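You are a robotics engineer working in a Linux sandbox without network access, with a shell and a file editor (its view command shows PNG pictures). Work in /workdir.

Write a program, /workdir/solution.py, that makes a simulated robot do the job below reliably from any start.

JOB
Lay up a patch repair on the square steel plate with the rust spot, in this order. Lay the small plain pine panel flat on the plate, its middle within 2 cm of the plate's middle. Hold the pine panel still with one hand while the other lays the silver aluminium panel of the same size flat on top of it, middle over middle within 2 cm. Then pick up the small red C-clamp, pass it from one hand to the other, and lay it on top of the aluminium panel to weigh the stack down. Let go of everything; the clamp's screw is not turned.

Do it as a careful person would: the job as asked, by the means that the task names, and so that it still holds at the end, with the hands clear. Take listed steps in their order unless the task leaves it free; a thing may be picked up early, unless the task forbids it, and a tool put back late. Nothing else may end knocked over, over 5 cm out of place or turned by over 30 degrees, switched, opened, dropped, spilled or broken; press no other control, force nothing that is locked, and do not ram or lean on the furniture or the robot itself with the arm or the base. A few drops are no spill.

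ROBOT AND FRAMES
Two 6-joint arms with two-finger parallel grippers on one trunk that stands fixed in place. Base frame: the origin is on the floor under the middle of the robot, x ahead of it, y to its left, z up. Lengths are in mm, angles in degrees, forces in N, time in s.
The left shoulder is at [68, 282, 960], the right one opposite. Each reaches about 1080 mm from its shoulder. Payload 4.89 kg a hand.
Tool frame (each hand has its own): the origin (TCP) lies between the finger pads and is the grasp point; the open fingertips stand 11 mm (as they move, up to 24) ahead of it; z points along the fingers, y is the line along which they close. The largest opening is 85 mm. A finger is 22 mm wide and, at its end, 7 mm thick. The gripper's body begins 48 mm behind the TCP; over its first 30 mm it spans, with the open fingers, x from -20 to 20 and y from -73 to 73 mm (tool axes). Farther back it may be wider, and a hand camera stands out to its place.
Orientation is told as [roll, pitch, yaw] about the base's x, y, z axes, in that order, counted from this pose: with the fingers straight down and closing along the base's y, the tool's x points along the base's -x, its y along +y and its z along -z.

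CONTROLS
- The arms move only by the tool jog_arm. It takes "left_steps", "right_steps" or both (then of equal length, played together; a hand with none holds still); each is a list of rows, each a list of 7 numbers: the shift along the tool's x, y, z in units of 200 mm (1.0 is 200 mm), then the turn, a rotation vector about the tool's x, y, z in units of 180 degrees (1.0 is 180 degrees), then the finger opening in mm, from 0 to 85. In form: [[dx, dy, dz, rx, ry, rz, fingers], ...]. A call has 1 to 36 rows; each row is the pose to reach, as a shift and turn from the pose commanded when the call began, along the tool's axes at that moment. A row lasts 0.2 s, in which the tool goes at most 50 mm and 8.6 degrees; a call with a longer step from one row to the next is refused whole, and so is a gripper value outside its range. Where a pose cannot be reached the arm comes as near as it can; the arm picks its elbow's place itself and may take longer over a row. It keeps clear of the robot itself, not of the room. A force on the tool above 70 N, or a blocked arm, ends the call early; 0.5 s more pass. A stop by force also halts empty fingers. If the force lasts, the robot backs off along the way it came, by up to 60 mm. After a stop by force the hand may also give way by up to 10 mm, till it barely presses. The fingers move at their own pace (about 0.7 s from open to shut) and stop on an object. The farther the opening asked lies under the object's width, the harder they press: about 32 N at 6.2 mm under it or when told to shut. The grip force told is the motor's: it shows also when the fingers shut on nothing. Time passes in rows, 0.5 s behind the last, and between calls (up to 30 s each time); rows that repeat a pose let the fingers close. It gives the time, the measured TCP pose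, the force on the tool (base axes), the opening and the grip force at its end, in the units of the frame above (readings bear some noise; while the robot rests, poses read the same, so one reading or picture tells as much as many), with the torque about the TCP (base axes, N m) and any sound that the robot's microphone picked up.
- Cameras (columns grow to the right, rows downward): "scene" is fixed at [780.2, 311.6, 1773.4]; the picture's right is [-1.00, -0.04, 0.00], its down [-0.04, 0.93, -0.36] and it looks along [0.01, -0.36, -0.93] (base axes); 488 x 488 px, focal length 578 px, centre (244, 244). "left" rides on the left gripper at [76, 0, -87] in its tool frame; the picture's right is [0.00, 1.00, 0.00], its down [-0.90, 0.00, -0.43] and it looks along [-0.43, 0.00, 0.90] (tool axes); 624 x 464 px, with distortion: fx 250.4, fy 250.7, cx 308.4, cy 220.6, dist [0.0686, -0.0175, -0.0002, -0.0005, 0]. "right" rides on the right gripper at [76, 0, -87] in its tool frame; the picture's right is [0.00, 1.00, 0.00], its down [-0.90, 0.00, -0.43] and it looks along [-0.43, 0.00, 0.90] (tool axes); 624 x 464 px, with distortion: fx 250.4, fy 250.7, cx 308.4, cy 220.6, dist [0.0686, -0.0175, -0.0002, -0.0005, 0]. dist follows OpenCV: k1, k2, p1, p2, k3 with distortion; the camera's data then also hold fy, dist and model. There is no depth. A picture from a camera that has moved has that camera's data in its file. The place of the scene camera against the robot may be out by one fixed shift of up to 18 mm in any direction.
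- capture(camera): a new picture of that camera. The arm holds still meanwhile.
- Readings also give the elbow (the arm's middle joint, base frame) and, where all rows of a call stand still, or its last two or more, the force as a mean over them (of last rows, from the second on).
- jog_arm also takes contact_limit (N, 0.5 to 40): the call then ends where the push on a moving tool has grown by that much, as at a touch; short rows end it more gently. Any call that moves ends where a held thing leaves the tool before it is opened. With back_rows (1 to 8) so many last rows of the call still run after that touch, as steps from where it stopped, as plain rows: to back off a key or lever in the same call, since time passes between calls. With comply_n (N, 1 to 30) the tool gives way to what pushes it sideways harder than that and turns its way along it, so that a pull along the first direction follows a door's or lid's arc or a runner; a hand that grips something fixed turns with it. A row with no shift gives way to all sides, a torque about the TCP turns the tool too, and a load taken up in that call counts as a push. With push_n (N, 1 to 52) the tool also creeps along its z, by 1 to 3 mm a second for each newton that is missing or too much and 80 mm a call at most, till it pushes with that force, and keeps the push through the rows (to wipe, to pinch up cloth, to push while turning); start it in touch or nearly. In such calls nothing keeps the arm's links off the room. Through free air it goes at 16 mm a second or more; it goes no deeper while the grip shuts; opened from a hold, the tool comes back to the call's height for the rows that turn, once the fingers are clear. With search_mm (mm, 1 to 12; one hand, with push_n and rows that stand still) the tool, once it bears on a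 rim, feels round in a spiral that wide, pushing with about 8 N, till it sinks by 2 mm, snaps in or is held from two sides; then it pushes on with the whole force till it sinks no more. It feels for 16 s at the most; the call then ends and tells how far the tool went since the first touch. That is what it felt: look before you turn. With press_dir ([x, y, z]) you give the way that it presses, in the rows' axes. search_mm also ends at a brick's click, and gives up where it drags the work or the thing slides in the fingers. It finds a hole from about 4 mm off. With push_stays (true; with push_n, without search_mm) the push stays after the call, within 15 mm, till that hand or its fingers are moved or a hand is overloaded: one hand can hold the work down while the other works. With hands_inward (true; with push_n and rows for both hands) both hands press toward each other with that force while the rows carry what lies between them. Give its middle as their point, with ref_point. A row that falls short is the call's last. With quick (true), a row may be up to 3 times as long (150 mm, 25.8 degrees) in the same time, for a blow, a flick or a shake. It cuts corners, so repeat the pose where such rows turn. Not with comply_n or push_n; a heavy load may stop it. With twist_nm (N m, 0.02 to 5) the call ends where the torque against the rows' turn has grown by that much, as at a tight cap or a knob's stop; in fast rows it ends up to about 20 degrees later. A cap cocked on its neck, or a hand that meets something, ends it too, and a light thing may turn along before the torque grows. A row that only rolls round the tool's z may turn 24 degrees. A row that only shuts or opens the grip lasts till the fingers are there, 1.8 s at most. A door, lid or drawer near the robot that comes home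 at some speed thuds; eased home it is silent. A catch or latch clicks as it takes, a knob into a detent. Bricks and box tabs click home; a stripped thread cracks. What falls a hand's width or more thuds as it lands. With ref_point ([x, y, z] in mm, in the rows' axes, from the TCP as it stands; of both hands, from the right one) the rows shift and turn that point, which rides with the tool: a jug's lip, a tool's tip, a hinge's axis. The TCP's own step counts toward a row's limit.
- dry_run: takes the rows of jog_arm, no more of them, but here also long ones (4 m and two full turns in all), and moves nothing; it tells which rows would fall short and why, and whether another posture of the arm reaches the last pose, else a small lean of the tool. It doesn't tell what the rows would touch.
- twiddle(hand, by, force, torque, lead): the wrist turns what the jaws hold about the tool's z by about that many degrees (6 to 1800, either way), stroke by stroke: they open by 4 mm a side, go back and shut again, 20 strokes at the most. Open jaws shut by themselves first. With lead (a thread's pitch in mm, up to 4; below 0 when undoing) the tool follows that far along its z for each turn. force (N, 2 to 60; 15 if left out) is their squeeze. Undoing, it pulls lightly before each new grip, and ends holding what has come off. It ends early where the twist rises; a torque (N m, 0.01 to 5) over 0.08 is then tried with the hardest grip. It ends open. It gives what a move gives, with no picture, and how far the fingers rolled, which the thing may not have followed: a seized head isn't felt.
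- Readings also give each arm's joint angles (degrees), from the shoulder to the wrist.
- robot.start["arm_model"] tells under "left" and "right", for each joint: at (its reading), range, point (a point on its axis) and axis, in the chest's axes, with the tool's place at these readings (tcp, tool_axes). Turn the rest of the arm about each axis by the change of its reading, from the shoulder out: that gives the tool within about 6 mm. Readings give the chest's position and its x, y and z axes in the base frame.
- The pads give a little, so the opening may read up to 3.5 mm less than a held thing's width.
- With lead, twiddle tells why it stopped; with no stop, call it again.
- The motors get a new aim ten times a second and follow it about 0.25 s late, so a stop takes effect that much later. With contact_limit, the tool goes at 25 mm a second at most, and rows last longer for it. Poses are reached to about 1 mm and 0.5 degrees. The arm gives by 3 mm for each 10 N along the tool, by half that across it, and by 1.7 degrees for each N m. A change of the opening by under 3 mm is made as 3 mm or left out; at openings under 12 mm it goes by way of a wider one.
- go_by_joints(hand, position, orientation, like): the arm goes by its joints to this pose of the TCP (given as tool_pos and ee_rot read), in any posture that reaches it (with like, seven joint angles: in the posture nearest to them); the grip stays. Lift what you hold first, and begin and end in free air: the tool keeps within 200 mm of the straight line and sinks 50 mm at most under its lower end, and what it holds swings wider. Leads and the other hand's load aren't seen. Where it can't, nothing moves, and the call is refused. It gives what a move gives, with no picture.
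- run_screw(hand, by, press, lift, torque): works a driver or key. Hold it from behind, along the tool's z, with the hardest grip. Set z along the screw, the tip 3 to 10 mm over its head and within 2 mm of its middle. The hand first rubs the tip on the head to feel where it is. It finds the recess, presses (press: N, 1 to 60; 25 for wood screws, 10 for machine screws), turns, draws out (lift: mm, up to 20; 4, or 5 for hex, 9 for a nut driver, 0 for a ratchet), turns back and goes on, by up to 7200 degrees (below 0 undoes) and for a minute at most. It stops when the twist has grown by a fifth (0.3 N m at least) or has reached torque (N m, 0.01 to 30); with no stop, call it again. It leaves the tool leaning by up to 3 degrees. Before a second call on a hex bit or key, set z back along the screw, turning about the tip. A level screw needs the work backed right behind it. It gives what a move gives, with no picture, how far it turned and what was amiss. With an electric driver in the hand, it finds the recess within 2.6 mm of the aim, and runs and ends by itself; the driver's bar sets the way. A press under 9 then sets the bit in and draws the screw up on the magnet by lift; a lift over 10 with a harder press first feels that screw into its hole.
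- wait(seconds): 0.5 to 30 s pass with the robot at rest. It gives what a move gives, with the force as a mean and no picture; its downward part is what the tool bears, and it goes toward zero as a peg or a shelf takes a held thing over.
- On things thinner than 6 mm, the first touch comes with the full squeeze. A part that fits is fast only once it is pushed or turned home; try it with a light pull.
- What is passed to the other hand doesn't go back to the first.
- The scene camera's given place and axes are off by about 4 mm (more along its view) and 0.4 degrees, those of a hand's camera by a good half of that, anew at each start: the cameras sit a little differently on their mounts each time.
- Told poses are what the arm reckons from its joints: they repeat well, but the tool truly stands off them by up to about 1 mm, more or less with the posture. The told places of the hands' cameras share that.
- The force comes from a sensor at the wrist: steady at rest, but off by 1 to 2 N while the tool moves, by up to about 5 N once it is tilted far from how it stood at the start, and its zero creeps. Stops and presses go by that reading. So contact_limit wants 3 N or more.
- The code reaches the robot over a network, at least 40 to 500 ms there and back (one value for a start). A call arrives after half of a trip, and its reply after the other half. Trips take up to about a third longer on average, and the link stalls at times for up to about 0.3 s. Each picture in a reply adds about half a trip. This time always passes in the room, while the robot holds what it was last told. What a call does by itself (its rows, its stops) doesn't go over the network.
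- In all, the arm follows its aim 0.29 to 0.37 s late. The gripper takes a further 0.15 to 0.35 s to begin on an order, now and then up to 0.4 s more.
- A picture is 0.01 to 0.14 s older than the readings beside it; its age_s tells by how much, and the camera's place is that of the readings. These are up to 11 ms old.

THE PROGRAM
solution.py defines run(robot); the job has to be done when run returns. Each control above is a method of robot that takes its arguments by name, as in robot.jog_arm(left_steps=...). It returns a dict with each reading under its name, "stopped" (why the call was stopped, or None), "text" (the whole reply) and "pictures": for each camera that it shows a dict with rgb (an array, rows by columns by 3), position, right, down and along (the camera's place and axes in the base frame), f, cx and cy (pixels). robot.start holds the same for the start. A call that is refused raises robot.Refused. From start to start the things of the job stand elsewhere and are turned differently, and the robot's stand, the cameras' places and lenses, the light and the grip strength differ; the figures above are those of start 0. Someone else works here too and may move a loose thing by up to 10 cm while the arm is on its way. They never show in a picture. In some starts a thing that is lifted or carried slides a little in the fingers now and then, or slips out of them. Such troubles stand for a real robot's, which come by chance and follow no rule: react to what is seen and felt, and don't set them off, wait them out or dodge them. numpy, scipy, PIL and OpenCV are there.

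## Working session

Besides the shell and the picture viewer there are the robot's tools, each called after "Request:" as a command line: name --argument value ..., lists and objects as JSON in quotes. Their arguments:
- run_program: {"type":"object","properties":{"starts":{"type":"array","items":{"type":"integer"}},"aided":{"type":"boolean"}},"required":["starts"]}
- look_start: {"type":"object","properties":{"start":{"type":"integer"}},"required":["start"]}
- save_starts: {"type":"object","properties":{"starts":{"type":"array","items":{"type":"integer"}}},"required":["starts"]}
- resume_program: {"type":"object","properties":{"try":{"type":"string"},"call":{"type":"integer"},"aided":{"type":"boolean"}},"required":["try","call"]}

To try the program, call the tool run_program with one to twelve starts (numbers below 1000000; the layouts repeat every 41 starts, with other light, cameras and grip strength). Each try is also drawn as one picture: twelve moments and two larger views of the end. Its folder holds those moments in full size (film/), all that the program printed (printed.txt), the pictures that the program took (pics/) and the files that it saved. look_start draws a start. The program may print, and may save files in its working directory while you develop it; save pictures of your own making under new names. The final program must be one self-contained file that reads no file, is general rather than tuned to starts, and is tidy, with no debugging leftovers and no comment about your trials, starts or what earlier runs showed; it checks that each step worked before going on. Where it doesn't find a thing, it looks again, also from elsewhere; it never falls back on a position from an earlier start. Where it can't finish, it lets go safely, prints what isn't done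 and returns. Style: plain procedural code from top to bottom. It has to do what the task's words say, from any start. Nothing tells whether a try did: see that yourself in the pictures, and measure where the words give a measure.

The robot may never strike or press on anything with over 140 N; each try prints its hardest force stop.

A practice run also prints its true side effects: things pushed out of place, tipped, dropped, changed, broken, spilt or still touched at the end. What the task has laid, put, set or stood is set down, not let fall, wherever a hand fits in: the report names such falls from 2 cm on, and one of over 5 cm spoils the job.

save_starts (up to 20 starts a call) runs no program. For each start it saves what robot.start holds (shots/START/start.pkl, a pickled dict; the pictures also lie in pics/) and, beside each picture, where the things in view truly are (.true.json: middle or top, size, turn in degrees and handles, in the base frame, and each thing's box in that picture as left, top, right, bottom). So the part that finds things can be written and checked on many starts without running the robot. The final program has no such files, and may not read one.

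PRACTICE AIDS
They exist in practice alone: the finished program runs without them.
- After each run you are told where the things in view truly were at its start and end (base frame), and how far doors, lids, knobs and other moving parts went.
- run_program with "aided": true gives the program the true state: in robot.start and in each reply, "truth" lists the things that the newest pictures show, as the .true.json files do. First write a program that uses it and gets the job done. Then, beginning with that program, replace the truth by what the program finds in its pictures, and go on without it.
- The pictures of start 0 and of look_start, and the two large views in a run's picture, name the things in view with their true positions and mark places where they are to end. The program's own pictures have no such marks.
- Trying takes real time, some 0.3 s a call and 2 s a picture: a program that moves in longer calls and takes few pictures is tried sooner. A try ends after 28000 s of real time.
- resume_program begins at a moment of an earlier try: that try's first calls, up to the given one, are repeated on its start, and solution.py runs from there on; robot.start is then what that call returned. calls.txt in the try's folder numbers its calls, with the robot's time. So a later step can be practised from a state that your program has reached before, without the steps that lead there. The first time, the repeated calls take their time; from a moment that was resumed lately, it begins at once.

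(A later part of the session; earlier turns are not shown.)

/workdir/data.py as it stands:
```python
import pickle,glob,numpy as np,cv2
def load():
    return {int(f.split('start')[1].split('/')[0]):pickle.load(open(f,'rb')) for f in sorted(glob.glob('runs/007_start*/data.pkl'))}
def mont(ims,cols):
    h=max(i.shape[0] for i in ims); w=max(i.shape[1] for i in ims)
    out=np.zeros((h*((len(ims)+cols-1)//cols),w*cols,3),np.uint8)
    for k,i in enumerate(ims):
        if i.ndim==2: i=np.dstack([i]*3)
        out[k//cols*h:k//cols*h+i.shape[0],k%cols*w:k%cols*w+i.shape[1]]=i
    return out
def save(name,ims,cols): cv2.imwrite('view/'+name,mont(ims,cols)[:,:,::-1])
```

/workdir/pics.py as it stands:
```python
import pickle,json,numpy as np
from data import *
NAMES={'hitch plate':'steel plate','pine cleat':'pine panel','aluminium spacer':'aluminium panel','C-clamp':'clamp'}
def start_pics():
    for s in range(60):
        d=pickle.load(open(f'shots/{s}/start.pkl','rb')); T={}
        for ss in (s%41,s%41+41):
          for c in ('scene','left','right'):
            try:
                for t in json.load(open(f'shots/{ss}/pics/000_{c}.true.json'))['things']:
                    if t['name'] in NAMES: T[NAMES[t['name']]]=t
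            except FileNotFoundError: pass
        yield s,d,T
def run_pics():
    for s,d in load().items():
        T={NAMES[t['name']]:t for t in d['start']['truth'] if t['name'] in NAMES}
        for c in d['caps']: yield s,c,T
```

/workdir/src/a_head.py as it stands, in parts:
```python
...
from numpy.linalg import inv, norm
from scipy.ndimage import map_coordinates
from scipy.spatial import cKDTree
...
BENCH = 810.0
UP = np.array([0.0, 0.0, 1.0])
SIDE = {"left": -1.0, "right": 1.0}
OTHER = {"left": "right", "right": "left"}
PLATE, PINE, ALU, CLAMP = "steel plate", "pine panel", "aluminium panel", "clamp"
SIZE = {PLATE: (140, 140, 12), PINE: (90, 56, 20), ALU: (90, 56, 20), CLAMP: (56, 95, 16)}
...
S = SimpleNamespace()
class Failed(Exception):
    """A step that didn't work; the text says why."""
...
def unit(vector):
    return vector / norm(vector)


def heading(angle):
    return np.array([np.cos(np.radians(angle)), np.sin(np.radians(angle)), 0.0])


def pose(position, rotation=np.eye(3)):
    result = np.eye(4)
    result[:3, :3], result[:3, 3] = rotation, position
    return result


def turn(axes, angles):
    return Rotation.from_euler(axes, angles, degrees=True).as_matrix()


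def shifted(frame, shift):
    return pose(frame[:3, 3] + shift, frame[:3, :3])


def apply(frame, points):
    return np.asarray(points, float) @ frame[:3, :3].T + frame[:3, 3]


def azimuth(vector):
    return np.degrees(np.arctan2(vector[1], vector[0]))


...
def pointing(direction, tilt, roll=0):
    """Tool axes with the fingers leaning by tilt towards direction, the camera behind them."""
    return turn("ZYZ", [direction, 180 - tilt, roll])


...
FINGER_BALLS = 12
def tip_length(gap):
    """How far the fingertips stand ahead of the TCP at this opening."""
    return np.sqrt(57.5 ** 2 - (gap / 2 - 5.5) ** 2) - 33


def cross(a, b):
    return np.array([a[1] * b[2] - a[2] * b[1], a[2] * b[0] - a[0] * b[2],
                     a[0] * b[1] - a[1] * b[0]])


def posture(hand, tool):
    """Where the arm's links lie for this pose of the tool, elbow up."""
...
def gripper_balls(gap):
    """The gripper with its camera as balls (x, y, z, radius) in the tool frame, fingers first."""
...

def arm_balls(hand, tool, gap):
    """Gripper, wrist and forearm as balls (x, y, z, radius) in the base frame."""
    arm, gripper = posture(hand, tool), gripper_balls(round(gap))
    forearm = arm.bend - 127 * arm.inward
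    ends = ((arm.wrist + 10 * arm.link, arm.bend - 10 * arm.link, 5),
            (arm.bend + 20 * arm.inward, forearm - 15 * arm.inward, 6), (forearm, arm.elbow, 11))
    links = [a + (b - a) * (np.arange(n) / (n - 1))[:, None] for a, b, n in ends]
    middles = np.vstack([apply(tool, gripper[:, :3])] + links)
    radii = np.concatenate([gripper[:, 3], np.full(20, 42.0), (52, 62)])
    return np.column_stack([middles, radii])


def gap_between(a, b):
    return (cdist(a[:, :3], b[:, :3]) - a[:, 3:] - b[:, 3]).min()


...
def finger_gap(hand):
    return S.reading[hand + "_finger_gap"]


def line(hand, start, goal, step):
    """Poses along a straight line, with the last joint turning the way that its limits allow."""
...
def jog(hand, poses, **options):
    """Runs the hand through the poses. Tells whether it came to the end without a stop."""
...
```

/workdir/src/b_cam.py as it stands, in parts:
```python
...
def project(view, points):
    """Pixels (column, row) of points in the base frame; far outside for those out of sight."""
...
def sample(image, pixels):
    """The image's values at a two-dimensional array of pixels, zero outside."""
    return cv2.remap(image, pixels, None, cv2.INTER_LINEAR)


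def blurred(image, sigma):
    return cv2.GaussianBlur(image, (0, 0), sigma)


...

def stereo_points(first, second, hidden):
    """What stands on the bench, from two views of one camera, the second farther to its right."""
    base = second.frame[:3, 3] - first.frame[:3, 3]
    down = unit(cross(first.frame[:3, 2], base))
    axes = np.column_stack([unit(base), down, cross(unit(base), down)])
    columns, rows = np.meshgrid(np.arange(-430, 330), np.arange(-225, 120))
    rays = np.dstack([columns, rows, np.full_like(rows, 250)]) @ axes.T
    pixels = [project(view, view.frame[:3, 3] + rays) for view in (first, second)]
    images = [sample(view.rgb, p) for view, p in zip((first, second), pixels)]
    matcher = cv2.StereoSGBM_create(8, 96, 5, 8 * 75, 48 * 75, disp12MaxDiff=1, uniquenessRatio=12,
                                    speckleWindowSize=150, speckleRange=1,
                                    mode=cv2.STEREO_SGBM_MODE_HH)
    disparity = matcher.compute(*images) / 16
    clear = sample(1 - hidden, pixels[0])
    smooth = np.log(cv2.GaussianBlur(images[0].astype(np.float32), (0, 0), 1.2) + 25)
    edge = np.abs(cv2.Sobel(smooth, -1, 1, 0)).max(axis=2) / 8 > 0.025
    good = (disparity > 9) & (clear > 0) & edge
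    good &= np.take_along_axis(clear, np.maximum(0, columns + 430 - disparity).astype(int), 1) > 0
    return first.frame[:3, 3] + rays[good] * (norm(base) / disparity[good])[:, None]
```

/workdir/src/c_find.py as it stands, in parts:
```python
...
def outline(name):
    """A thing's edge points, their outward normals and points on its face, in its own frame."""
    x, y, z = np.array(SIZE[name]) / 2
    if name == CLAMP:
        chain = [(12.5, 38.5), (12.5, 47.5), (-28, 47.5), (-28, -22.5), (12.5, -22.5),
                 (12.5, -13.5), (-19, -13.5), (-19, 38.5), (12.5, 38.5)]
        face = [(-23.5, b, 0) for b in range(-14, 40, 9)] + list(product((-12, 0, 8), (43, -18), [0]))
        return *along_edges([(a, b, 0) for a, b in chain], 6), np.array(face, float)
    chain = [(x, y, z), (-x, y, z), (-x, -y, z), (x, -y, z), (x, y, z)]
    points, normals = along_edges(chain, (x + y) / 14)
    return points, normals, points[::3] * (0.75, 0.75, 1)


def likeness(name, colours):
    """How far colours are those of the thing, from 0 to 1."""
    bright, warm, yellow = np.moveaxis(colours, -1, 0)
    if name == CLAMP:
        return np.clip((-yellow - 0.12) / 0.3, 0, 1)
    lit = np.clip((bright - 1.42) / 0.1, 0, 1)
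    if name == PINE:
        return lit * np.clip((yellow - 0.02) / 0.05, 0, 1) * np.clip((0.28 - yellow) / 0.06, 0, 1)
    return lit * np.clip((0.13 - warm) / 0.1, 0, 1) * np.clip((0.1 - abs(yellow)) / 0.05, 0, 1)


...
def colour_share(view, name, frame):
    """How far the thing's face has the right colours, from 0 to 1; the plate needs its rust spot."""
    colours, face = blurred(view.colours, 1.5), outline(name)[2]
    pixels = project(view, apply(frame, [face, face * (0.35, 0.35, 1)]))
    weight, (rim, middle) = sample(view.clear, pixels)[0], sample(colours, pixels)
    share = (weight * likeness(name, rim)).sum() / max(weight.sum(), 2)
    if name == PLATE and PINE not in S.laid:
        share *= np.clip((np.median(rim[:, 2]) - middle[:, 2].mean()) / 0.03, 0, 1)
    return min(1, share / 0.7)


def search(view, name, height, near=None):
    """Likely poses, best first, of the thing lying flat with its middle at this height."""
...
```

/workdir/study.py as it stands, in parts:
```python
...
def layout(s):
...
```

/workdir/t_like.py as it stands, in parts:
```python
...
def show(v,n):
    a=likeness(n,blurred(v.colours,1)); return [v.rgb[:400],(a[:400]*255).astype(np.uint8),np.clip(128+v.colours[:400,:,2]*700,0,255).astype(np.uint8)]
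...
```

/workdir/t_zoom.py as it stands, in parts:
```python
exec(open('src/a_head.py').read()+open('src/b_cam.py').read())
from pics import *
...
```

View /workdir/view/a.png

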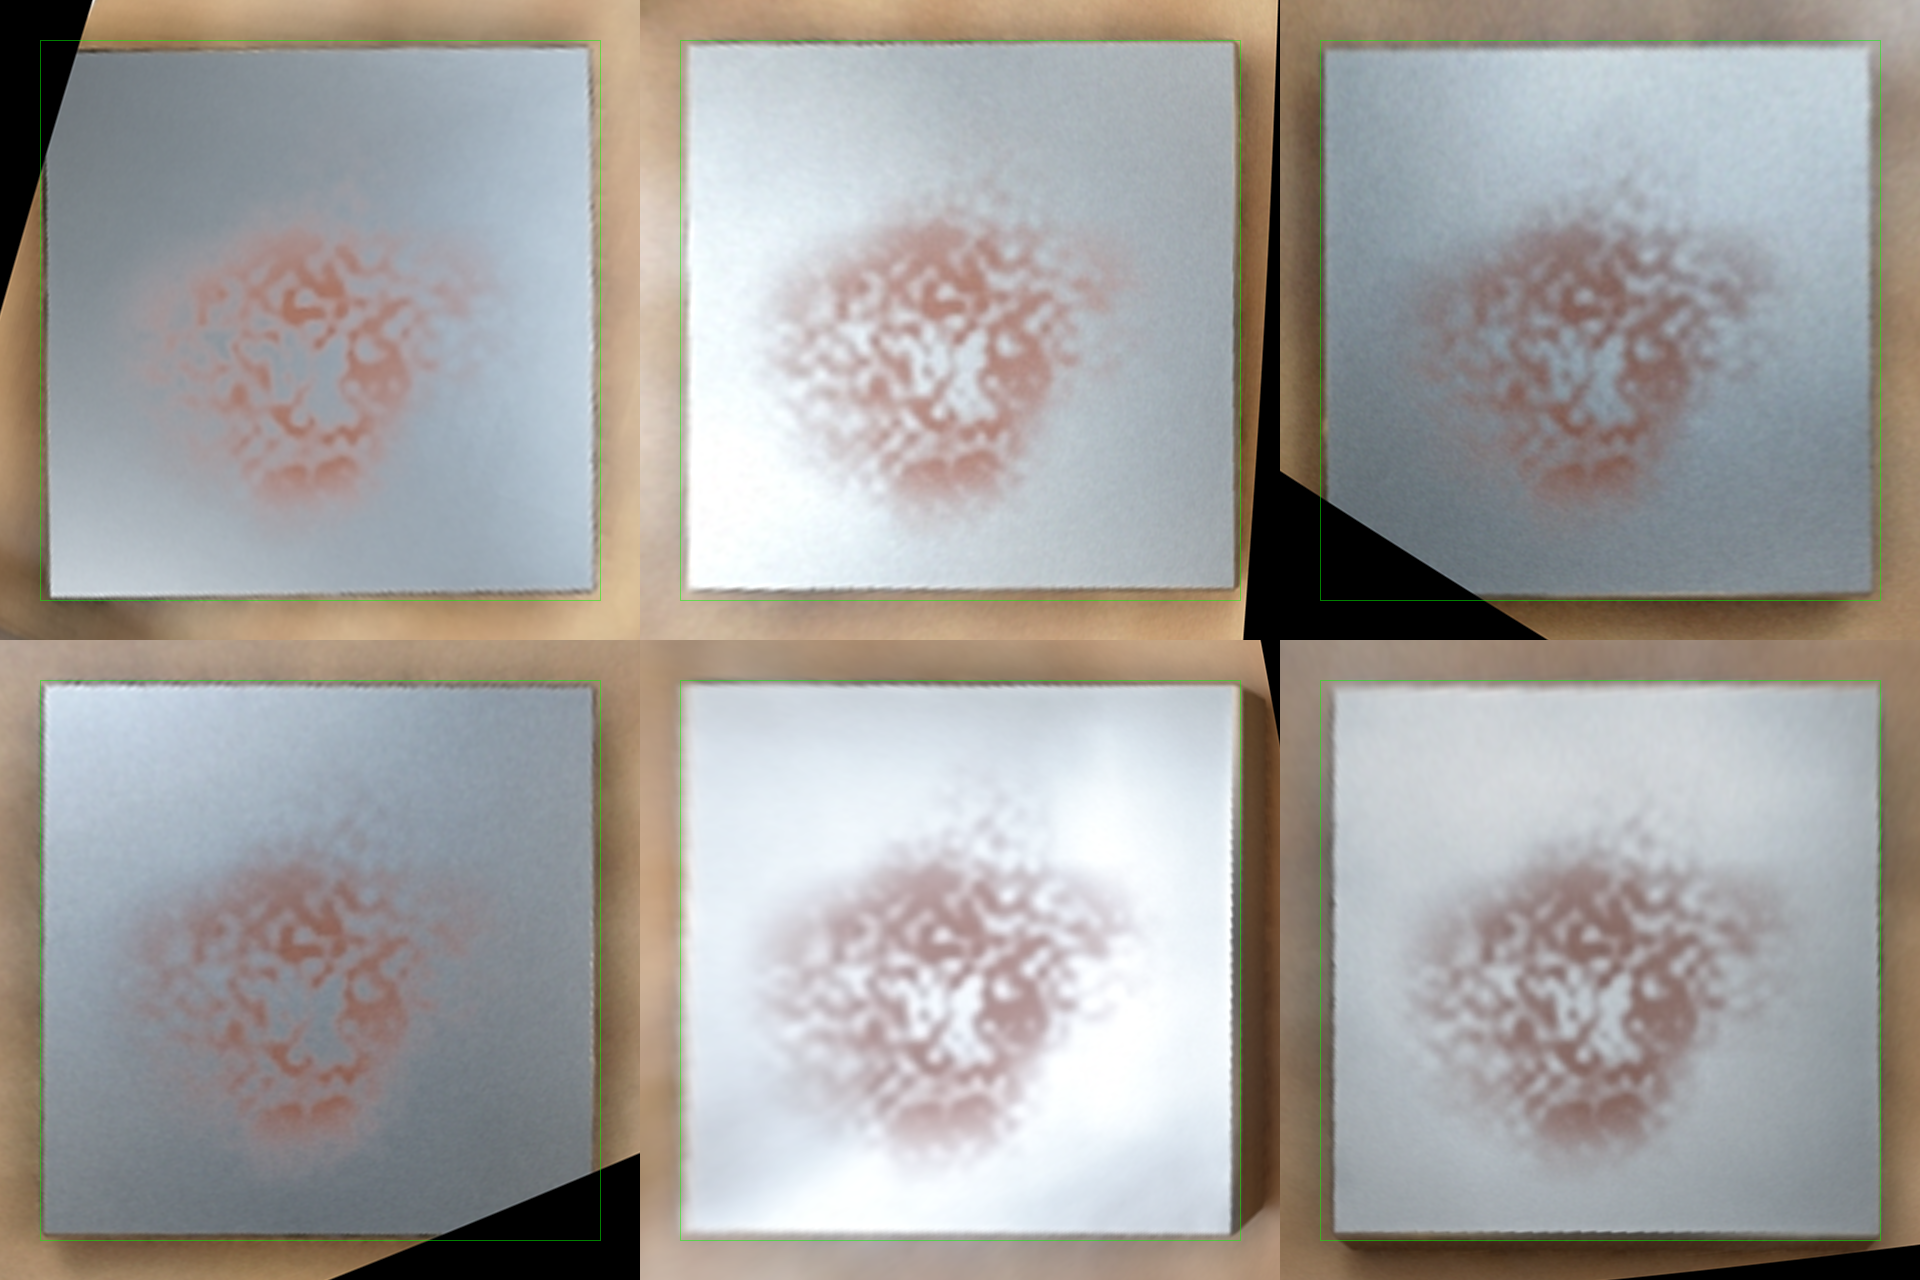

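```bash
cd /workdir
python3 - <<'E'
s=open('src/c_find.py').read()
s=s.replace('''    x, y, z = np.array(SIZE[name]) / 2
    if name == CLAMP:''','''    bevel = 1.7 if name == PLATE else 0
    x, y, z = np.array(SIZE[name]) / 2 - (bevel, bevel, 0)
    if name == CLAMP:''')
s=s.replace("return np.clip((-yellow - 0.12) / 0.3, 0, 1)","return np.clip((-yellow - 0.12) / 0.3, 0, 1) * np.clip(warm / 0.2, 0, 1)")
s=s.replace("    if name == PLATE and PINE not in S.laid:","    if name == PLATE and not S.laid:")
open('src/c_find.py','w').write(s)
s=open('src/b_cam.py').read()
a=s.index('def stereo_points')
s=s[:a]+'''def stereo_points(first, second):
    """Points on the sharp edges that two views from one camera, moved without turning, show."""
    base = second.frame[:3, 3] - first.frame[:3, 3]
    down = unit(cross(first.frame[:3, 2], base))
    axes = np.column_stack([unit(base), down, cross(unit(base), down)])
    columns, rows = np.meshgrid(np.arange(-420, 320), np.arange(-320, 320))
    rays = np.dstack([columns, rows, np.full_like(rows, 250)]) @ axes.T
    pixels = [project(view, view.frame[:3, 3] + rays) for view in (first, second)]
    images = [sample(view.rgb, p) for view, p in zip((first, second), pixels)]
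    matcher = cv2.StereoSGBM_create(8, 96, 5, 600, 3600, disp12MaxDiff=1, uniquenessRatio=12,
                                    speckleWindowSize=150, speckleRange=1,
                                    mode=cv2.STEREO_SGBM_MODE_HH)
    disparity = matcher.compute(*images) / 16
    smooth = np.log(blurred(images[0].astype(np.float32), 1.2) + 25)
    sharp = abs(cv2.Sobel(smooth, -1, 1, 0)).max(axis=2) > 0.2
    clear = cv2.erode(sample(first.clear, pixels[0]), np.ones((7, 7))) > 0.5
    partner = np.maximum(0, columns - columns.min() - disparity).astype(int)
    good = (disparity > 9) & sharp & clear & np.take_along_axis(clear, partner, 1)
    return first.frame[:3, 3] + rays[good] * (norm(base) / disparity[good])[:, None]
'''
open('src/b_cam.py','w').write(s)
E
cat > src/d_room.py <<'E'


# ---------------------------------------------------------------- room to move

GRID_CORNER, GRID_CELL, GRID_SHAPE = np.array([540.0, -700.0, BENCH]), 5.0, np.array([140, 280, 70])


def distance_to(name, frame, points):
    beyond = abs((points - frame[:3, 3]) @ frame[:3, :3]) - np.array(SIZE[name]) / 2
    return norm(np.maximum(beyond, 0), axis=1)


def grid_cells(points):
    return np.clip(np.rint((points - GRID_CORNER) / GRID_CELL).astype(int), 0, GRID_SHAPE - 1)


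def map_clutter(points):
    """Keeps the distance to whatever else stands on the bench, from points on it."""
    inside = (points > GRID_CORNER + 24 * UP) & (points < GRID_CORNER + GRID_CELL * GRID_SHAPE)
    points = points[inside.all(axis=1)]
    for name, frame in S.things.items():
        points = points[distance_to(name, frame, points) > 25]
    points = points[cKDTree(points).query_ball_point(points, 7, return_length=True) >= 14]
    taken = np.zeros(GRID_SHAPE, bool)
    taken[tuple(grid_cells(points).T)] = True
    taken = np.logical_or.accumulate(taken[..., ::-1], axis=2)[..., ::-1]
    S.clutter = distance_transform_edt(~taken, GRID_CELL).astype(np.float32)


def body_balls(name, frame):
    """A thing of the job as balls in the base frame."""
    x, y, z = np.array(SIZE[name]) / 2
    spots = product(np.linspace(8 - x, x - 8, 5), np.linspace(8 - y, y - 8, 5), [0])
    return np.column_stack([apply(frame, list(spots)), np.full(25, z + 2)])


def hand_balls(hand, tool):
    """The arm as it is now, with what it holds, at this pose of the tool."""
    balls = arm_balls(hand, tool, finger_gap(hand))
    if S.held[hand]:
        name, grip = S.held[hand]
        balls = np.vstack([balls, body_balls(name, tool @ inv(grip))])
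    return balls


def clearance(balls, things, touched=()):
    """How much room an arm has, where 20 is ample and under 4 too little.

    The bench and the job's things are known better than the clutter and may come closer,
    closest of all to the fingers.
    """
    middles, radii = balls[:, :3], balls[:, 3]
    known, fingers = middles[:, 2] - BENCH - radii, np.inf
    for name, frame in things.items():
        distance = distance_to(name, frame, middles) - radii
        known = np.minimum(known, distance)
        if name not in touched:
            fingers = min(fingers, distance[:FINGER_BALLS].min())
    clutter = S.clutter[tuple(grid_cells(middles).T)] - radii
    return min(clutter.min(), known[FINGER_BALLS:].min() + 8, 6 + 4 * fingers)


def shortfall(room, ample):
    return np.inf if room < 4 else (max(0, ample - room) / 4) ** 2


def hover(tool):
    """The pose from which the hand comes in to this one."""
    return shifted(tool, 30 * UP - 50 * tool[:3, 2])


def strain(hand, tool, gap, things, touched=()):
    """What it costs to work at this pose: nothing if there is reach and room to spare."""
    arms = posture(hand, tool), posture(hand, shifted(tool, 40 * UP)), posture(hand, hover(tool))
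    if not all(arm.reachable for arm in arms):
        return np.inf
    room = clearance(arm_balls(hand, tool, gap), things, touched)
    if room >= 4:
        room = min(room, clearance(arm_balls(hand, hover(tool), gap), things))
    return shortfall(room, 20) + (max(0, arms[1].stretch - 790) / 8) ** 2


def route_cost(hand, poses):
    other = hand_balls(OTHER[hand], S.aim[OTHER[hand]])
    rooms = []
    for tool in [S.aim[hand]] + poses:
        if rooms and not posture(hand, tool).reachable:
            return np.inf
        balls = hand_balls(hand, tool)
        rooms.append(min(clearance(balls, S.things), gap_between(balls, other)))
    allowance = max(0, 6 - rooms[0])
    return sum(shortfall(room + allowance, 28) for room in rooms)


def travel(hand, goal):
    """Takes the hand to the goal by the lowest way that is clear, with a load over the bench."""
    start, routes = S.aim[hand], []
    for rise, pull, detour in product((0, 40, 90, 150, 220), (0, 1), (0, 1)):
        height = min(max(start[2, 3], goal[2, 3]) + rise, 1130)
        corners = []
        for end in (start, goal):
            way = UP - pull * end[:3, 2]
            corners.append(shifted(end, way / way[2] * max(0, height - end[2, 3])))
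        if detour:
            back = 780 if S.held[hand] else 640
            corners[1:1] = [shifted(corner, [min(0, back - corner[0, 3]), 0, 0]) for corner in corners]
        poses = [start]
        for corner in corners + [goal]:
            if not np.allclose(corner, poses[-1], atol=0.01):
                poses += line(hand, poses[-1], corner, 22 if S.held[hand] else 35)
        if len(poses) == 1:
            return
        overhang = min(start[0, 3], goal[0, 3], 780) - min(tool[0, 3] for tool in poses)
        cost = len(poses) / 3 + (rise + 4 * max(0, overhang)) / 20 * bool(S.held[hand])
        if cost < min([route[0] for route in routes], default=np.inf):
            routes.append((cost + route_cost(hand, poses[1:]), poses[1:]))
    cost, poses = min(routes, key=lambda route: route[0])
    if cost == np.inf:
        raise Failed(f"the {hand} hand has no clear way")
    if not jog(hand, poses):
        raise Failed(f"the {hand} hand was stopped on its way")


def park(hand):
    """Takes an empty hand back, out of the other's way and out of the scene camera's sight line."""
    if not S.held[hand]:
        travel(hand, pose([590, -340 * SIDE[hand], 1060], pointing(0, 0)))


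# ---------------------------------------------------------------- planning

HALF_TURN = pose([0, 0, 0], turn("z", 180))
PANEL_OPEN, CLAMP_OPEN = 65, 54
WIDTH = {PINE: 56, ALU: 56, CLAMP: 40.5}


def without(*names):
    return {name: frame for name, frame in S.things.items() if name not in names}


def both_ways(frame):
    return frame, frame @ HALF_TURN


def cheapest(options):
    """Of tuples that begin with a cost, the cheapest; its cost is infinite if there is none."""
    return min(options, key=lambda option: option[0], default=(np.inf, None))


def astride(name, direction, tilt, corner):
    """The tool in a thing's frame with a finger on either side of it.

    The fingers' lowest corner is at this place along direction, just above the thing's underside.
    """
    rotation, lean = pointing(direction, tilt), np.radians(abs(tilt))
    ahead = heading(direction) * (-1 if tilt < 0 else 1)
    tip = (corner + 11 * np.cos(lean)) * ahead + (2 - SIZE[name][2] / 2 + 11 * np.sin(lean)) * UP
    if name == CLAMP:
        tip[0] = -7.75
    return pose(tip - tip_length(WIDTH[name]) * rotation[:, 2], rotation)


def grip_at(name, direction, tilt, place):
    """Like astride, but with the pads' middle at this place, halfway up the thing."""
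    lean, depth = np.radians(max(abs(tilt), 1)), SIZE[name][2] / 2 - 2
    behind = depth * np.tan(lean)
    ahead = min(depth / np.tan(lean), 22 / np.cos(lean) - behind)
    return astride(name, direction, tilt, place - (ahead - behind) / 2)


def panel_picks(name, things):
    """The right hand's ways to take a panel: cost, grip and the panel's pose that it refers to."""
    picks = []
    for tilt, place in product(range(-50, 51, 10), (0, -12, 12, -24, 24)):
        grip = grip_at(name, 0, tilt, place)
        cost, frame = cheapest((strain("right", frame @ grip, PANEL_OPEN, things, [name]), frame)
                               for frame in both_ways(things[name]))
        if cost < np.inf:
            picks.append((cost + (place / 14) ** 2 + abs(tilt) / 30, grip, frame))
    return picks


@lru_cache(maxsize=None)
def holds(pressing):
    """Ways to hold the pine that leave its top nearly free: cost, tool and the aluminium's pose.

    The fingers either grip one end by its sides or, shut, press on the rim of one long side.
    The aluminium lies off the middle by what they take up. Poses are in the pine's frame.
    """
    if not pressing:
        ways = []
        for tilt in (35, 45, -35, -45, -55, -65):
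            lean = np.radians(abs(tilt))
            front = min(22 * np.cos(lean), 22 / np.cos(lean) - 18 * np.tan(lean))
            tool = astride(PINE, 0 if tilt > 0 else 180, tilt, -35 - front)
            ways.append((0, tool, pose([13, 0, 20])))
        return ways
    ways = []
    for direction, tilt, roll in product(range(-140, -19, 10), range(35, 66, 6), (90, 270)):
        rotation = pointing(direction, tilt, roll)
        tips = np.array(list(product((-11, 11), (-7, 7), [tip_length(0)]))) @ rotation.T
        lowest = tips[tips[:, 2] < tips[:, 2].min() + 0.5]
        contact = lowest[np.argmin(lowest[:, 1])]
        offset = 4 + contact[1] - tips[:, 1].min() + 2.5
        ways += [(12 + (offset - 10) / 2, pose((place, 24, 10) - contact, rotation), pose([0, -offset, 20]))
                 for place in (0, 19, 38) if offset < 15.5]
    return ways


def plan_alu(pine, picks, pressing):
    """The best way to hold the pine at this pose and lay the aluminium on it, with its cost."""
    things, best = without(PINE, ALU), (np.inf, None)
    usual = pine @ pose([0, -13, 20] if pressing else [13, 0, 20])
    layers = []
    for (cost, grip, source), way in product(picks, both_ways(np.eye(4))):
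        cost += strain("right", usual @ way @ grip, PANEL_OPEN, things)
        if cost < np.inf:
            layers.append((cost, grip, source, way))
    layers.sort(key=lambda layer: layer[0])
    gap = 0 if pressing else PANEL_OPEN
    for base, holder, alu in holds(pressing) if layers else ():
        base += strain("left", pine @ holder, gap, things, [PLATE])
        if base + layers[0][0] >= best[0]:
            continue
        left = arm_balls("left", pine @ holder, 0 if pressing else WIDTH[PINE])
        for cost, grip, source, way in layers:
            if base + cost >= best[0]:
                break
            tool = pine @ alu @ way @ grip
            cost += base + shortfall(min(gap_between(left, arm_balls("right", at, PANEL_OPEN))
                                         for at in (tool, hover(tool))), 15)
            if cost < best[0]:
                best = cost, SimpleNamespace(pine=pine, holder=holder, pressing=pressing,
                                             alu=alu @ way, grip=grip, source=source)
    return best


def plan_pine():
    """How to take the pine and where to lay it, so that the aluminium can follow."""
    alu_picks, picks = panel_picks(ALU, without(PINE)), panel_picks(PINE, S.things)
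    middle, others, options = S.things[PLATE][:3, 3] + 16 * UP, without(PINE), []
    for pressing, nearer in product((False, True), (0, 9)):
        if cheapest(options)[0] < 6 + 12 * pressing:
            continue
        for yaw in range(0, 360, 10):
            pine = pose(middle - (nearer, 0, 0), turn("z", yaw))
            later = plan_alu(pine, alu_picks, pressing)[0] + nearer / 3
            if later < cheapest(options)[0]:
                options += [(later + cost + strain("right", goal @ grip, PANEL_OPEN, others, [PLATE]),
                             (source, grip, goal))
                            for (cost, grip, source), goal in product(picks, both_ways(pine))]
    return cheapest(options)


def clamp_grips():
    """Grips across the clamp: cost, grip and the end (handle or far jaw) that the hand leans to."""
    return [(abs(tilt - 35) / 15, grip_at(CLAMP, direction, tilt, place), direction)
            for direction, place in ((90, -2), (270, -42)) for tilt in range(0, 61, 10)]


def clamp_goals():
    """Poses with the clamp's weight over the aluminium's middle, about along its length."""
    return [(abs(yaw) / 10, way @ pose([0, 0, 18], turn("z", 90 + yaw)) @ pose([6, -7, 0]))
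            for way in both_ways(S.things[ALU]) for yaw in (0, -10, 10, -20, 20)]


def plan_meeting(giver, grip, second):
    """The best pose for the clamp to change hands at, low over a free part of the bench."""
    things, options = without(CLAMP), []
    for y, z, yaw in product(range(-240, 241, 80), (885, 930), range(0, 360, 30)):
        frame = pose([800, y, z], turn("z", yaw))
        if SIDE[giver] * (frame @ second)[1, 2] > 0.01 or SIDE[giver] * (frame @ grip)[1, 2] < -0.01:
            continue
        below = np.array([[800, y, BENCH]])
        nearest = min(distance_to(name, at, below)[0] for name, at in things.items())
        cost = max(0, 110 - nearest) / 15 + (z - 885) / 20 + abs(y) / 200
        if cost < cheapest(options)[0]:
            cost += strain(giver, frame @ grip, CLAMP_OPEN, things)
            cost += strain(OTHER[giver], frame @ second, CLAMP_OPEN, things)
            gap = gap_between(arm_balls(giver, frame @ grip, CLAMP_OPEN)[FINGER_BALLS:],
                              arm_balls(OTHER[giver], frame @ second, CLAMP_OPEN)[FINGER_BALLS:])
            options.append((cost + shortfall(gap, 20), frame))
    return cheapest(options)


def plan_clamp(givers):
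    """Which hand takes the clamp, with which grip, the other hand's grip and where they meet."""
    pairs, best = [], (np.inf, None)
    for giver in givers:
        firsts = [(cost + strain(giver, S.things[CLAMP] @ grip, CLAMP_OPEN, S.things, [CLAMP]), grip, end)
                  for cost, grip, end in clamp_grips()]
        seconds = [(cost + plan_goal(OTHER[giver], CLAMP, grip, clamp_goals())[0], grip, end)
                   for cost, grip, end in clamp_grips()]
        for (first_cost, grip, end), (second_cost, second, other_end) in product(firsts, seconds):
            if end != other_end:
                gap = gap_between(placed(gripper_balls(CLAMP_OPEN), grip),
                                  placed(gripper_balls(CLAMP_OPEN), second))
                pairs.append((first_cost + second_cost + shortfall(gap, 14), giver, grip, second))
    for cost, giver, grip, second in sorted(pairs, key=lambda pair: pair[0])[:12]:
        if cost < best[0]:
            extra, meeting = plan_meeting(giver, grip, second)
            best = cheapest([best, (cost + extra, (giver, grip, second, meeting))])
    return best


def plan_goal(hand, name, grip, goals):
    """Of goals (cost, pose) for a thing held by this grip, the one that is easiest to lay it at."""
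    opening = CLAMP_OPEN if name == CLAMP else PANEL_OPEN
    things = without(name)
    return cheapest((cost + strain(hand, goal @ grip, opening, things, S.laid + [PLATE]), goal)
                    for cost, goal in goals)
E
python3 - <<'E'
s=open('/workdir/src/a_head.py').read()
s=s.replace("from scipy.ndimage import map_coordinates","from scipy.ndimage import distance_transform_edt")
s=s.replace('''def arm_balls(''','''def placed(balls, frame):
    return np.column_stack([apply(frame, balls[:, :3]), balls[:, 3]])


def arm_balls(''')
open('/workdir/src/a_head.py','w').write(s)
E
cat > t_plan.py <<'E'
exec(''.join(open('src/'+f).read() for f in ('a_head.py','b_cam.py','c_find.py','d_room.py')))
import study,sys,time
from pics import NAMES
S.shoulder={h:np.array([60,-420*SIDE[h],960.]) for h in SIDE}
def desc(T): return '(az %d tilt %d)'%(azimuth(T[:3,2]) if T[2,2]>-.999 else azimuth(-T[:3,0]),np.degrees(np.arccos(-T[2,2]))*(-1 if T[2,0]>.01 else 1))
def world(s):
    th,cl=study.layout(s); S.things={}; S.laid=[]
    taken=np.zeros(GRID_SHAPE,bool); cl=cl[((cl>GRID_CORNER)&(cl<GRID_CORNER+5*GRID_SHAPE)).all(1)]; taken[tuple(grid_cells(cl).T)]=True
    S.clutter=distance_transform_edt(~np.logical_or.accumulate(taken[...,::-1],axis=2)[...,::-1],5).astype(np.float32)
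    S.things={NAMES[n]:pose(t['centre'],turn('z',t['yaw'])) for n,t in th.items() if n in NAMES}
def plan_all(s):
    t0=time.time(); c,p=plan_pine(); out=f'{s:2d} pine {c:.1f} {time.time()-t0:.0f}s'
    if c==np.inf: return out
    src,grip,goal=p; out+=desc(goal@grip); S.things[PINE]=goal; S.laid=[PINE]; t0=time.time()
    picks=panel_picks(ALU,S.things); c,p=cheapest(plan_alu(w,picks,pr) for w in both_ways(goal) for pr in (False,True))
    out+=f' | alu {c:.1f} {time.time()-t0:.0f}s'
    if c==np.inf: return out
    out+=f" {'PRESS' if p.pressing else 'grip'} {desc(p.pine@p.holder)} off {norm(p.alu[:2,3]):.0f} lay{desc(p.pine@p.alu@p.grip)} sh {p.grip[0,3]:.0f}"
    S.things[ALU]=p.pine@p.alu; S.laid=[PINE,ALU]; t0=time.time(); c,p=plan_clamp(list(SIDE))
    out+=f' | clamp {c:.1f} {time.time()-t0:.0f}s'
    if c==np.inf: return out
    g,a,b,m=p; return out+f" {g} {'S1' if a[1,3]<20 else 'S2'}{desc(S.things[CLAMP]@a)} meet {m[1,3]:.0f},{m[2,3]:.0f}{desc(m@b)}"
if __name__=='__main__':
  for s in map(int,sys.argv[1:]): world(s); print(plan_all(s),flush=True)
E
export OMP_NUM_THREADS=1 OPENBLAS_NUM_THREADS=1; (python3 t_plan.py $(seq 0 20) > /tmp/o1 2>&1 &  python3 t_plan.py $(seq 21 40) > /tmp/o2 2>&1; wait); cat /tmp/o1 /tmp/o2
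```

```text
 0 pine 7.0 0s(az -109 tilt 0) | alu 7.0 0s grip (az -109 tilt 34) off 13 lay(az 70 tilt 40) sh -30 | clamp 1.9 0s left S2(az -28 tilt 29) meet -240,885(az 119 tilt 29)
 1 pine 0.0 1s(az -69 tilt 0) | alu 0.0 1s grip (az -69 tilt 45) off 13 lay(az 110 tilt 0) sh 0 | clamp 1.9 0s left S1(az -71 tilt 29) meet -240,885(az 120 tilt 29)
 2 pine 0.8 1s(az -69 tilt 0) | alu 0.5 0s grip (az -69 tilt 34) off 13 lay(az 110 tilt 9) sh -2 | clamp 1.9 0s right S1(az 93 tilt 29) meet -240,885(az -60 tilt 29)
 3 pine 0.7 1s(az 29 tilt -9) | alu 0.3 1s grip (az 29 tilt -65) off 13 lay(az 29 tilt -9) sh 2 | clamp 1.4 0s left S1(az 73 tilt 29) meet 80,885(az 59 tilt 29)
 4 pine 0.0 1s(az 0 tilt 0) | alu 0.0 1s grip (az 0 tilt 45) off 13 lay(az 180 tilt 0) sh 0 | clamp 1.5 0s left S2(az 13 tilt 29) meet 160,885(az 89 tilt 29)
 5 pine 19.5 5s(az 50 tilt 40) | alu 17.3 0s PRESS (az -19 tilt 59) off 13 lay(az 50 tilt 40) sh -18 | clamp 0.7 0s left S1(az 89 tilt 29) meet 0,885(az 59 tilt 40)
 6 pine 0.0 1s(az 0 tilt 0) | alu 0.0 1s grip (az 0 tilt 45) off 13 lay(az 180 tilt 0) sh 0 | clamp 1.9 0s left S1(az 119 tilt 29) meet -240,885(az 120 tilt 29)
 7 pine 0.0 1s(az 0 tilt 0) | alu 0.0 1s grip (az 0 tilt 45) off 13 lay(az 180 tilt 0) sh 0 | clamp 1.5 0s left S1(az 89 tilt 29) meet -160,885(az 89 tilt 29)
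 8 pine 0.3 1s(az 80 tilt 9) | alu 0.0 0s grip (az -100 tilt 45) off 13 lay(az 79 tilt 0) sh 0 | clamp 1.9 0s left S1(az 92 tilt 29) meet -240,885(az 120 tilt 29)
 9 pine 0.0 1s(az 0 tilt 0) | alu 0.0 1s grip (az 0 tilt 45) off 13 lay(az 180 tilt 0) sh 0 | clamp 1.9 0s left S1(az 108 tilt 29) meet -240,885(az 120 tilt 29)
10 pine 0.0 1s(az -90 tilt 0) | alu 0.0 0s grip (az -90 tilt 45) off 13 lay(az 89 tilt 0) sh 0 | clamp 1.5 0s left S2(az -28 tilt 29) meet 160,885(az 89 tilt 29)
11 pine 24.7 4s(az 29 tilt 40) | alu 18.4 0s PRESS (az -29 tilt 46) off 15 lay(az 29 tilt 40) sh -18 | clamp 0.7 0s left S1(az -61 tilt 29) meet 0,885(az 59 tilt 40)
12 pine 0.0 1s(az -100 tilt 0) | alu 0.0 0s grip (az -100 tilt 45) off 13 lay(az 80 tilt 0) sh 0 | clamp 0.7 0s left S1(az 33 tilt 29) meet 0,885(az 59 tilt 29)
13 pine 0.0 1s(az 0 tilt 0) | alu 0.0 1s grip (az 0 tilt 45) off 13 lay(az 180 tilt 0) sh 0 | clamp 1.5 0s left S1(az 128 tilt 29) meet 160,885(az 59 tilt 29)
14 pine 5.5 1s(az 29 tilt -20) | alu 4.8 1s grip (az 29 tilt -65) off 13 lay(az 29 tilt -29) sh -19 | clamp 1.5 0s left S1(az 73 tilt 29) meet -160,885(az 89 tilt 29)
15 pine 20.9 6s(az 39 tilt -39) | alu 19.4 0s PRESS (az -30 tilt 46) off 15 lay(az 39 tilt -39) sh 18 | clamp 5.0 0s left S1(az -65 tilt 10) meet 0,885(az 59 tilt 40)
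16 pine 0.7 1s(az 29 tilt -9) | alu 0.3 1s grip (az 29 tilt -65) off 13 lay(az 29 tilt -9) sh 2 | clamp 1.5 0s left S2(az -58 tilt 29) meet 160,885(az 89 tilt 29)
17 pine 22.0 6s(az 40 tilt 40) | alu 19.8 0s PRESS (az -29 tilt 46) off 15 lay(az 39 tilt -39) sh 18 | clamp 0.7 0s left S1(az 16 tilt 29) meet 0,885(az 59 tilt 40)
18 pine 14.2 8s(az 0 tilt -20) | alu 13.6 1s PRESS (az 40 tilt 65) off 10 lay(az 0 tilt 20) sh 7 | clamp 1.5 0s left S1(az 88 tilt 29) meet -160,885(az 89 tilt 29)
19 pine 16.2 5s(az 50 tilt 29) | alu 15.2 0s PRESS (az -9 tilt 58) off 13 lay(az 49 tilt -29) sh 17 | clamp 1.1 0s left S1(az 25 tilt 29) meet 80,885(az 59 tilt 29)
20 pine 0.0 1s(az -80 tilt 0) | alu 0.0 0s grip (az -80 tilt 45) off 13 lay(az 99 tilt 0) sh 0 | clamp 1.5 0s left S1(az 86 tilt 29) meet 160,885(az 59 tilt 29)
21 pine 20.9 5s(az 39 tilt -39) | alu 19.1 0s PRESS (az -10 tilt 34) off 15 lay(az 39 tilt 40) sh -30 | clamp 0.7 0s left S1(az 18 tilt 29) meet 0,885(az 59 tilt 40)
22 pine 0.0 1s(az 0 tilt 0) | alu 0.0 1s grip (az 0 tilt 45) off 13 lay(az 180 tilt 0) sh 0 | clamp inf 0s
23 pine 0.7 1s(az 40 tilt 9) | alu 0.3 1s grip (az 39 tilt -65) off 13 lay(az 39 tilt -9) sh 2 | clamp 1.9 0s left S1(az -12 tilt 29) meet -240,885(az 120 tilt 29)
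24 pine 8.2 2s(az 99 tilt 29) | alu 4.2 0s grip (az -80 tilt -34) off 13 lay(az 99 tilt 29) sh -5 | clamp 1.2 0s left S2(az -95 tilt 29) meet 80,885(az 89 tilt 40)
25 pine 21.1 5s(az 40 tilt 40) | alu 19.3 0s PRESS (az -9 tilt 34) off 15 lay(az 40 tilt 40) sh -30 | clamp 0.8 0s left S2(az 67 tilt 29) meet 0,885(az 89 tilt 40)
26 pine 15.4 5s(az 59 tilt -29) | alu 14.4 0s PRESS (az 0 tilt 65) off 12 lay(az 59 tilt 29) sh -5 | clamp inf 0s
27 pine 0.0 1s(az -80 tilt 0) | alu 0.0 0s grip (az -80 tilt 45) off 13 lay(az 99 tilt 0) sh 0 | clamp 0.7 0s left S1(az -23 tilt 29) meet 0,885(az 59 tilt 29)
28 pine 0.0 1s(az 0 tilt 0) | alu 0.0 1s grip (az 0 tilt 45) off 13 lay(az 180 tilt 0) sh 0 | clamp 18.2 0s left S1(az -1 tilt 50) meet -240,885(az 89 tilt 29)
29 pine 0.0 1s(az 0 tilt 0) | alu 0.0 1s grip (az 0 tilt 45) off 13 lay(az 180 tilt 0) sh 0 | clamp 1.5 0s left S1(az -52 tilt 29) meet -160,885(az 89 tilt 29)
30 pine 0.3 1s(az 0 tilt 0) | alu 0.3 1s grip (az 0 tilt 34) off 13 lay(az 180 tilt 9) sh -2 | clamp 1.5 0s left S1(az -40 tilt 29) meet 160,885(az 59 tilt 29)
31 pine 0.0 1s(az -69 tilt 0) | alu 0.0 1s grip (az -69 tilt 45) off 13 lay(az 110 tilt 0) sh 0 | clamp 5.5 0s left S1(az 3 tilt 20) meet 240,885(az 59 tilt 29)
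32 pine 20.4 8s(az 59 tilt 40) | alu 15.9 0s PRESS (az 0 tilt 65) off 12 lay(az 59 tilt 40) sh -18 | clamp 1.2 0s left S2(az 62 tilt 29) meet 0,885(az 89 tilt 40)
33 pine 2.4 1s(az 29 tilt -20) | alu 1.7 1s grip (az 29 tilt -65) off 13 lay(az 29 tilt -20) sh -7 | clamp 1.5 0s left S1(az -29 tilt 29) meet -160,885(az 89 tilt 29)
34 pine 23.1 9s(az 39 tilt -29) | alu 19.1 1s PRESS (az -10 tilt 34) off 15 lay(az 39 tilt 40) sh -30 | clamp 0.7 0s left S1(az 48 tilt 29) meet 0,885(az 59 tilt 29)
35 pine 0.7 1s(az 29 tilt -9) | alu 0.3 1s grip (az 29 tilt -65) off 13 lay(az 29 tilt -9) sh 2 | clamp 1.5 0s left S2(az 66 tilt 29) meet 160,885(az 89 tilt 29)
36 pine 17.6 5s(az 70 tilt -40) | alu 16.1 0s PRESS (az 0 tilt 59) off 13 lay(az 69 tilt 40) sh -18 | clamp 1.1 0s left S1(az -108 tilt 29) meet 80,885(az 59 tilt 40)
37 pine 17.7 3s(az 50 tilt 40) | alu 16.2 0s PRESS (az -19 tilt 59) off 13 lay(az 50 tilt 40) sh -18 | clamp 0.7 0s left S1(az 75 tilt 29) meet 0,885(az 59 tilt 40)
38 pine 1.0 1s(az 40 tilt 20) | alu 0.3 1s grip (az 39 tilt -65) off 13 lay(az 39 tilt -9) sh 2 | clamp 1.9 0s left S2(az -9 tilt 29) meet -240,885(az 119 tilt 29)
39 pine 0.0 1s(az 29 tilt 0) | alu 0.0 1s grip (az 29 tilt 45) off 13 lay(az -150 tilt 0) sh 0 | clamp 0.7 0s left S1(az -38 tilt 29) meet 0,885(az 59 tilt 29)
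40 pine 24.8 4s(az 39 tilt -39) | alu 22.5 0s PRESS (az -30 tilt 46) off 15 lay(az 39 tilt 40) sh -18 | clamp 0.7 0s left S1(az 19 tilt 29) meet 0,885(az 59 tilt 40)
```

```bash
cd /workdir && ls -la src && wc -l src/*.py && cat /tmp/o1 /tmp/o2 | grep -E "inf|^28"
```

```text
total 48
drwxr-xr-x 2 agent agent  4096 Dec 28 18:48 .
drwxr-xr-x 8 agent agent  4096 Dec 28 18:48 ..
-rw-r--r-- 1 agent agent  8011 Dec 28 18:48 a_head.py
-rw-r--r-- 1 agent agent  3597 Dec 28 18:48 b_cam.py
-rw-r--r-- 1 agent agent  8405 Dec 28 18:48 c_find.py
-rw-r--r-- 1 agent agent 14277 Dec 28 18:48 d_room.py
  208 src/a_head.py
   67 src/b_cam.py
  157 src/c_find.py
  311 src/d_room.py
  743 total
22 pine 0.0 1s(az 0 tilt 0) | alu 0.0 1s grip (az 0 tilt 45) off 13 lay(az 180 tilt 0) sh 0 | clamp inf 0s
26 pine 15.4 5s(az 59 tilt -29) | alu 14.4 0s PRESS (az 0 tilt 65) off 12 lay(az 59 tilt 29) sh -5 | clamp inf 0s
28 pine 0.0 1s(az 0 tilt 0) | alu 0.0 1s grip (az 0 tilt 45) off 13 lay(az 180 tilt 0) sh 0 | clamp 18.2 0s left S1(az -1 tilt 50) meet -240,885(az 89 tilt 29)
```

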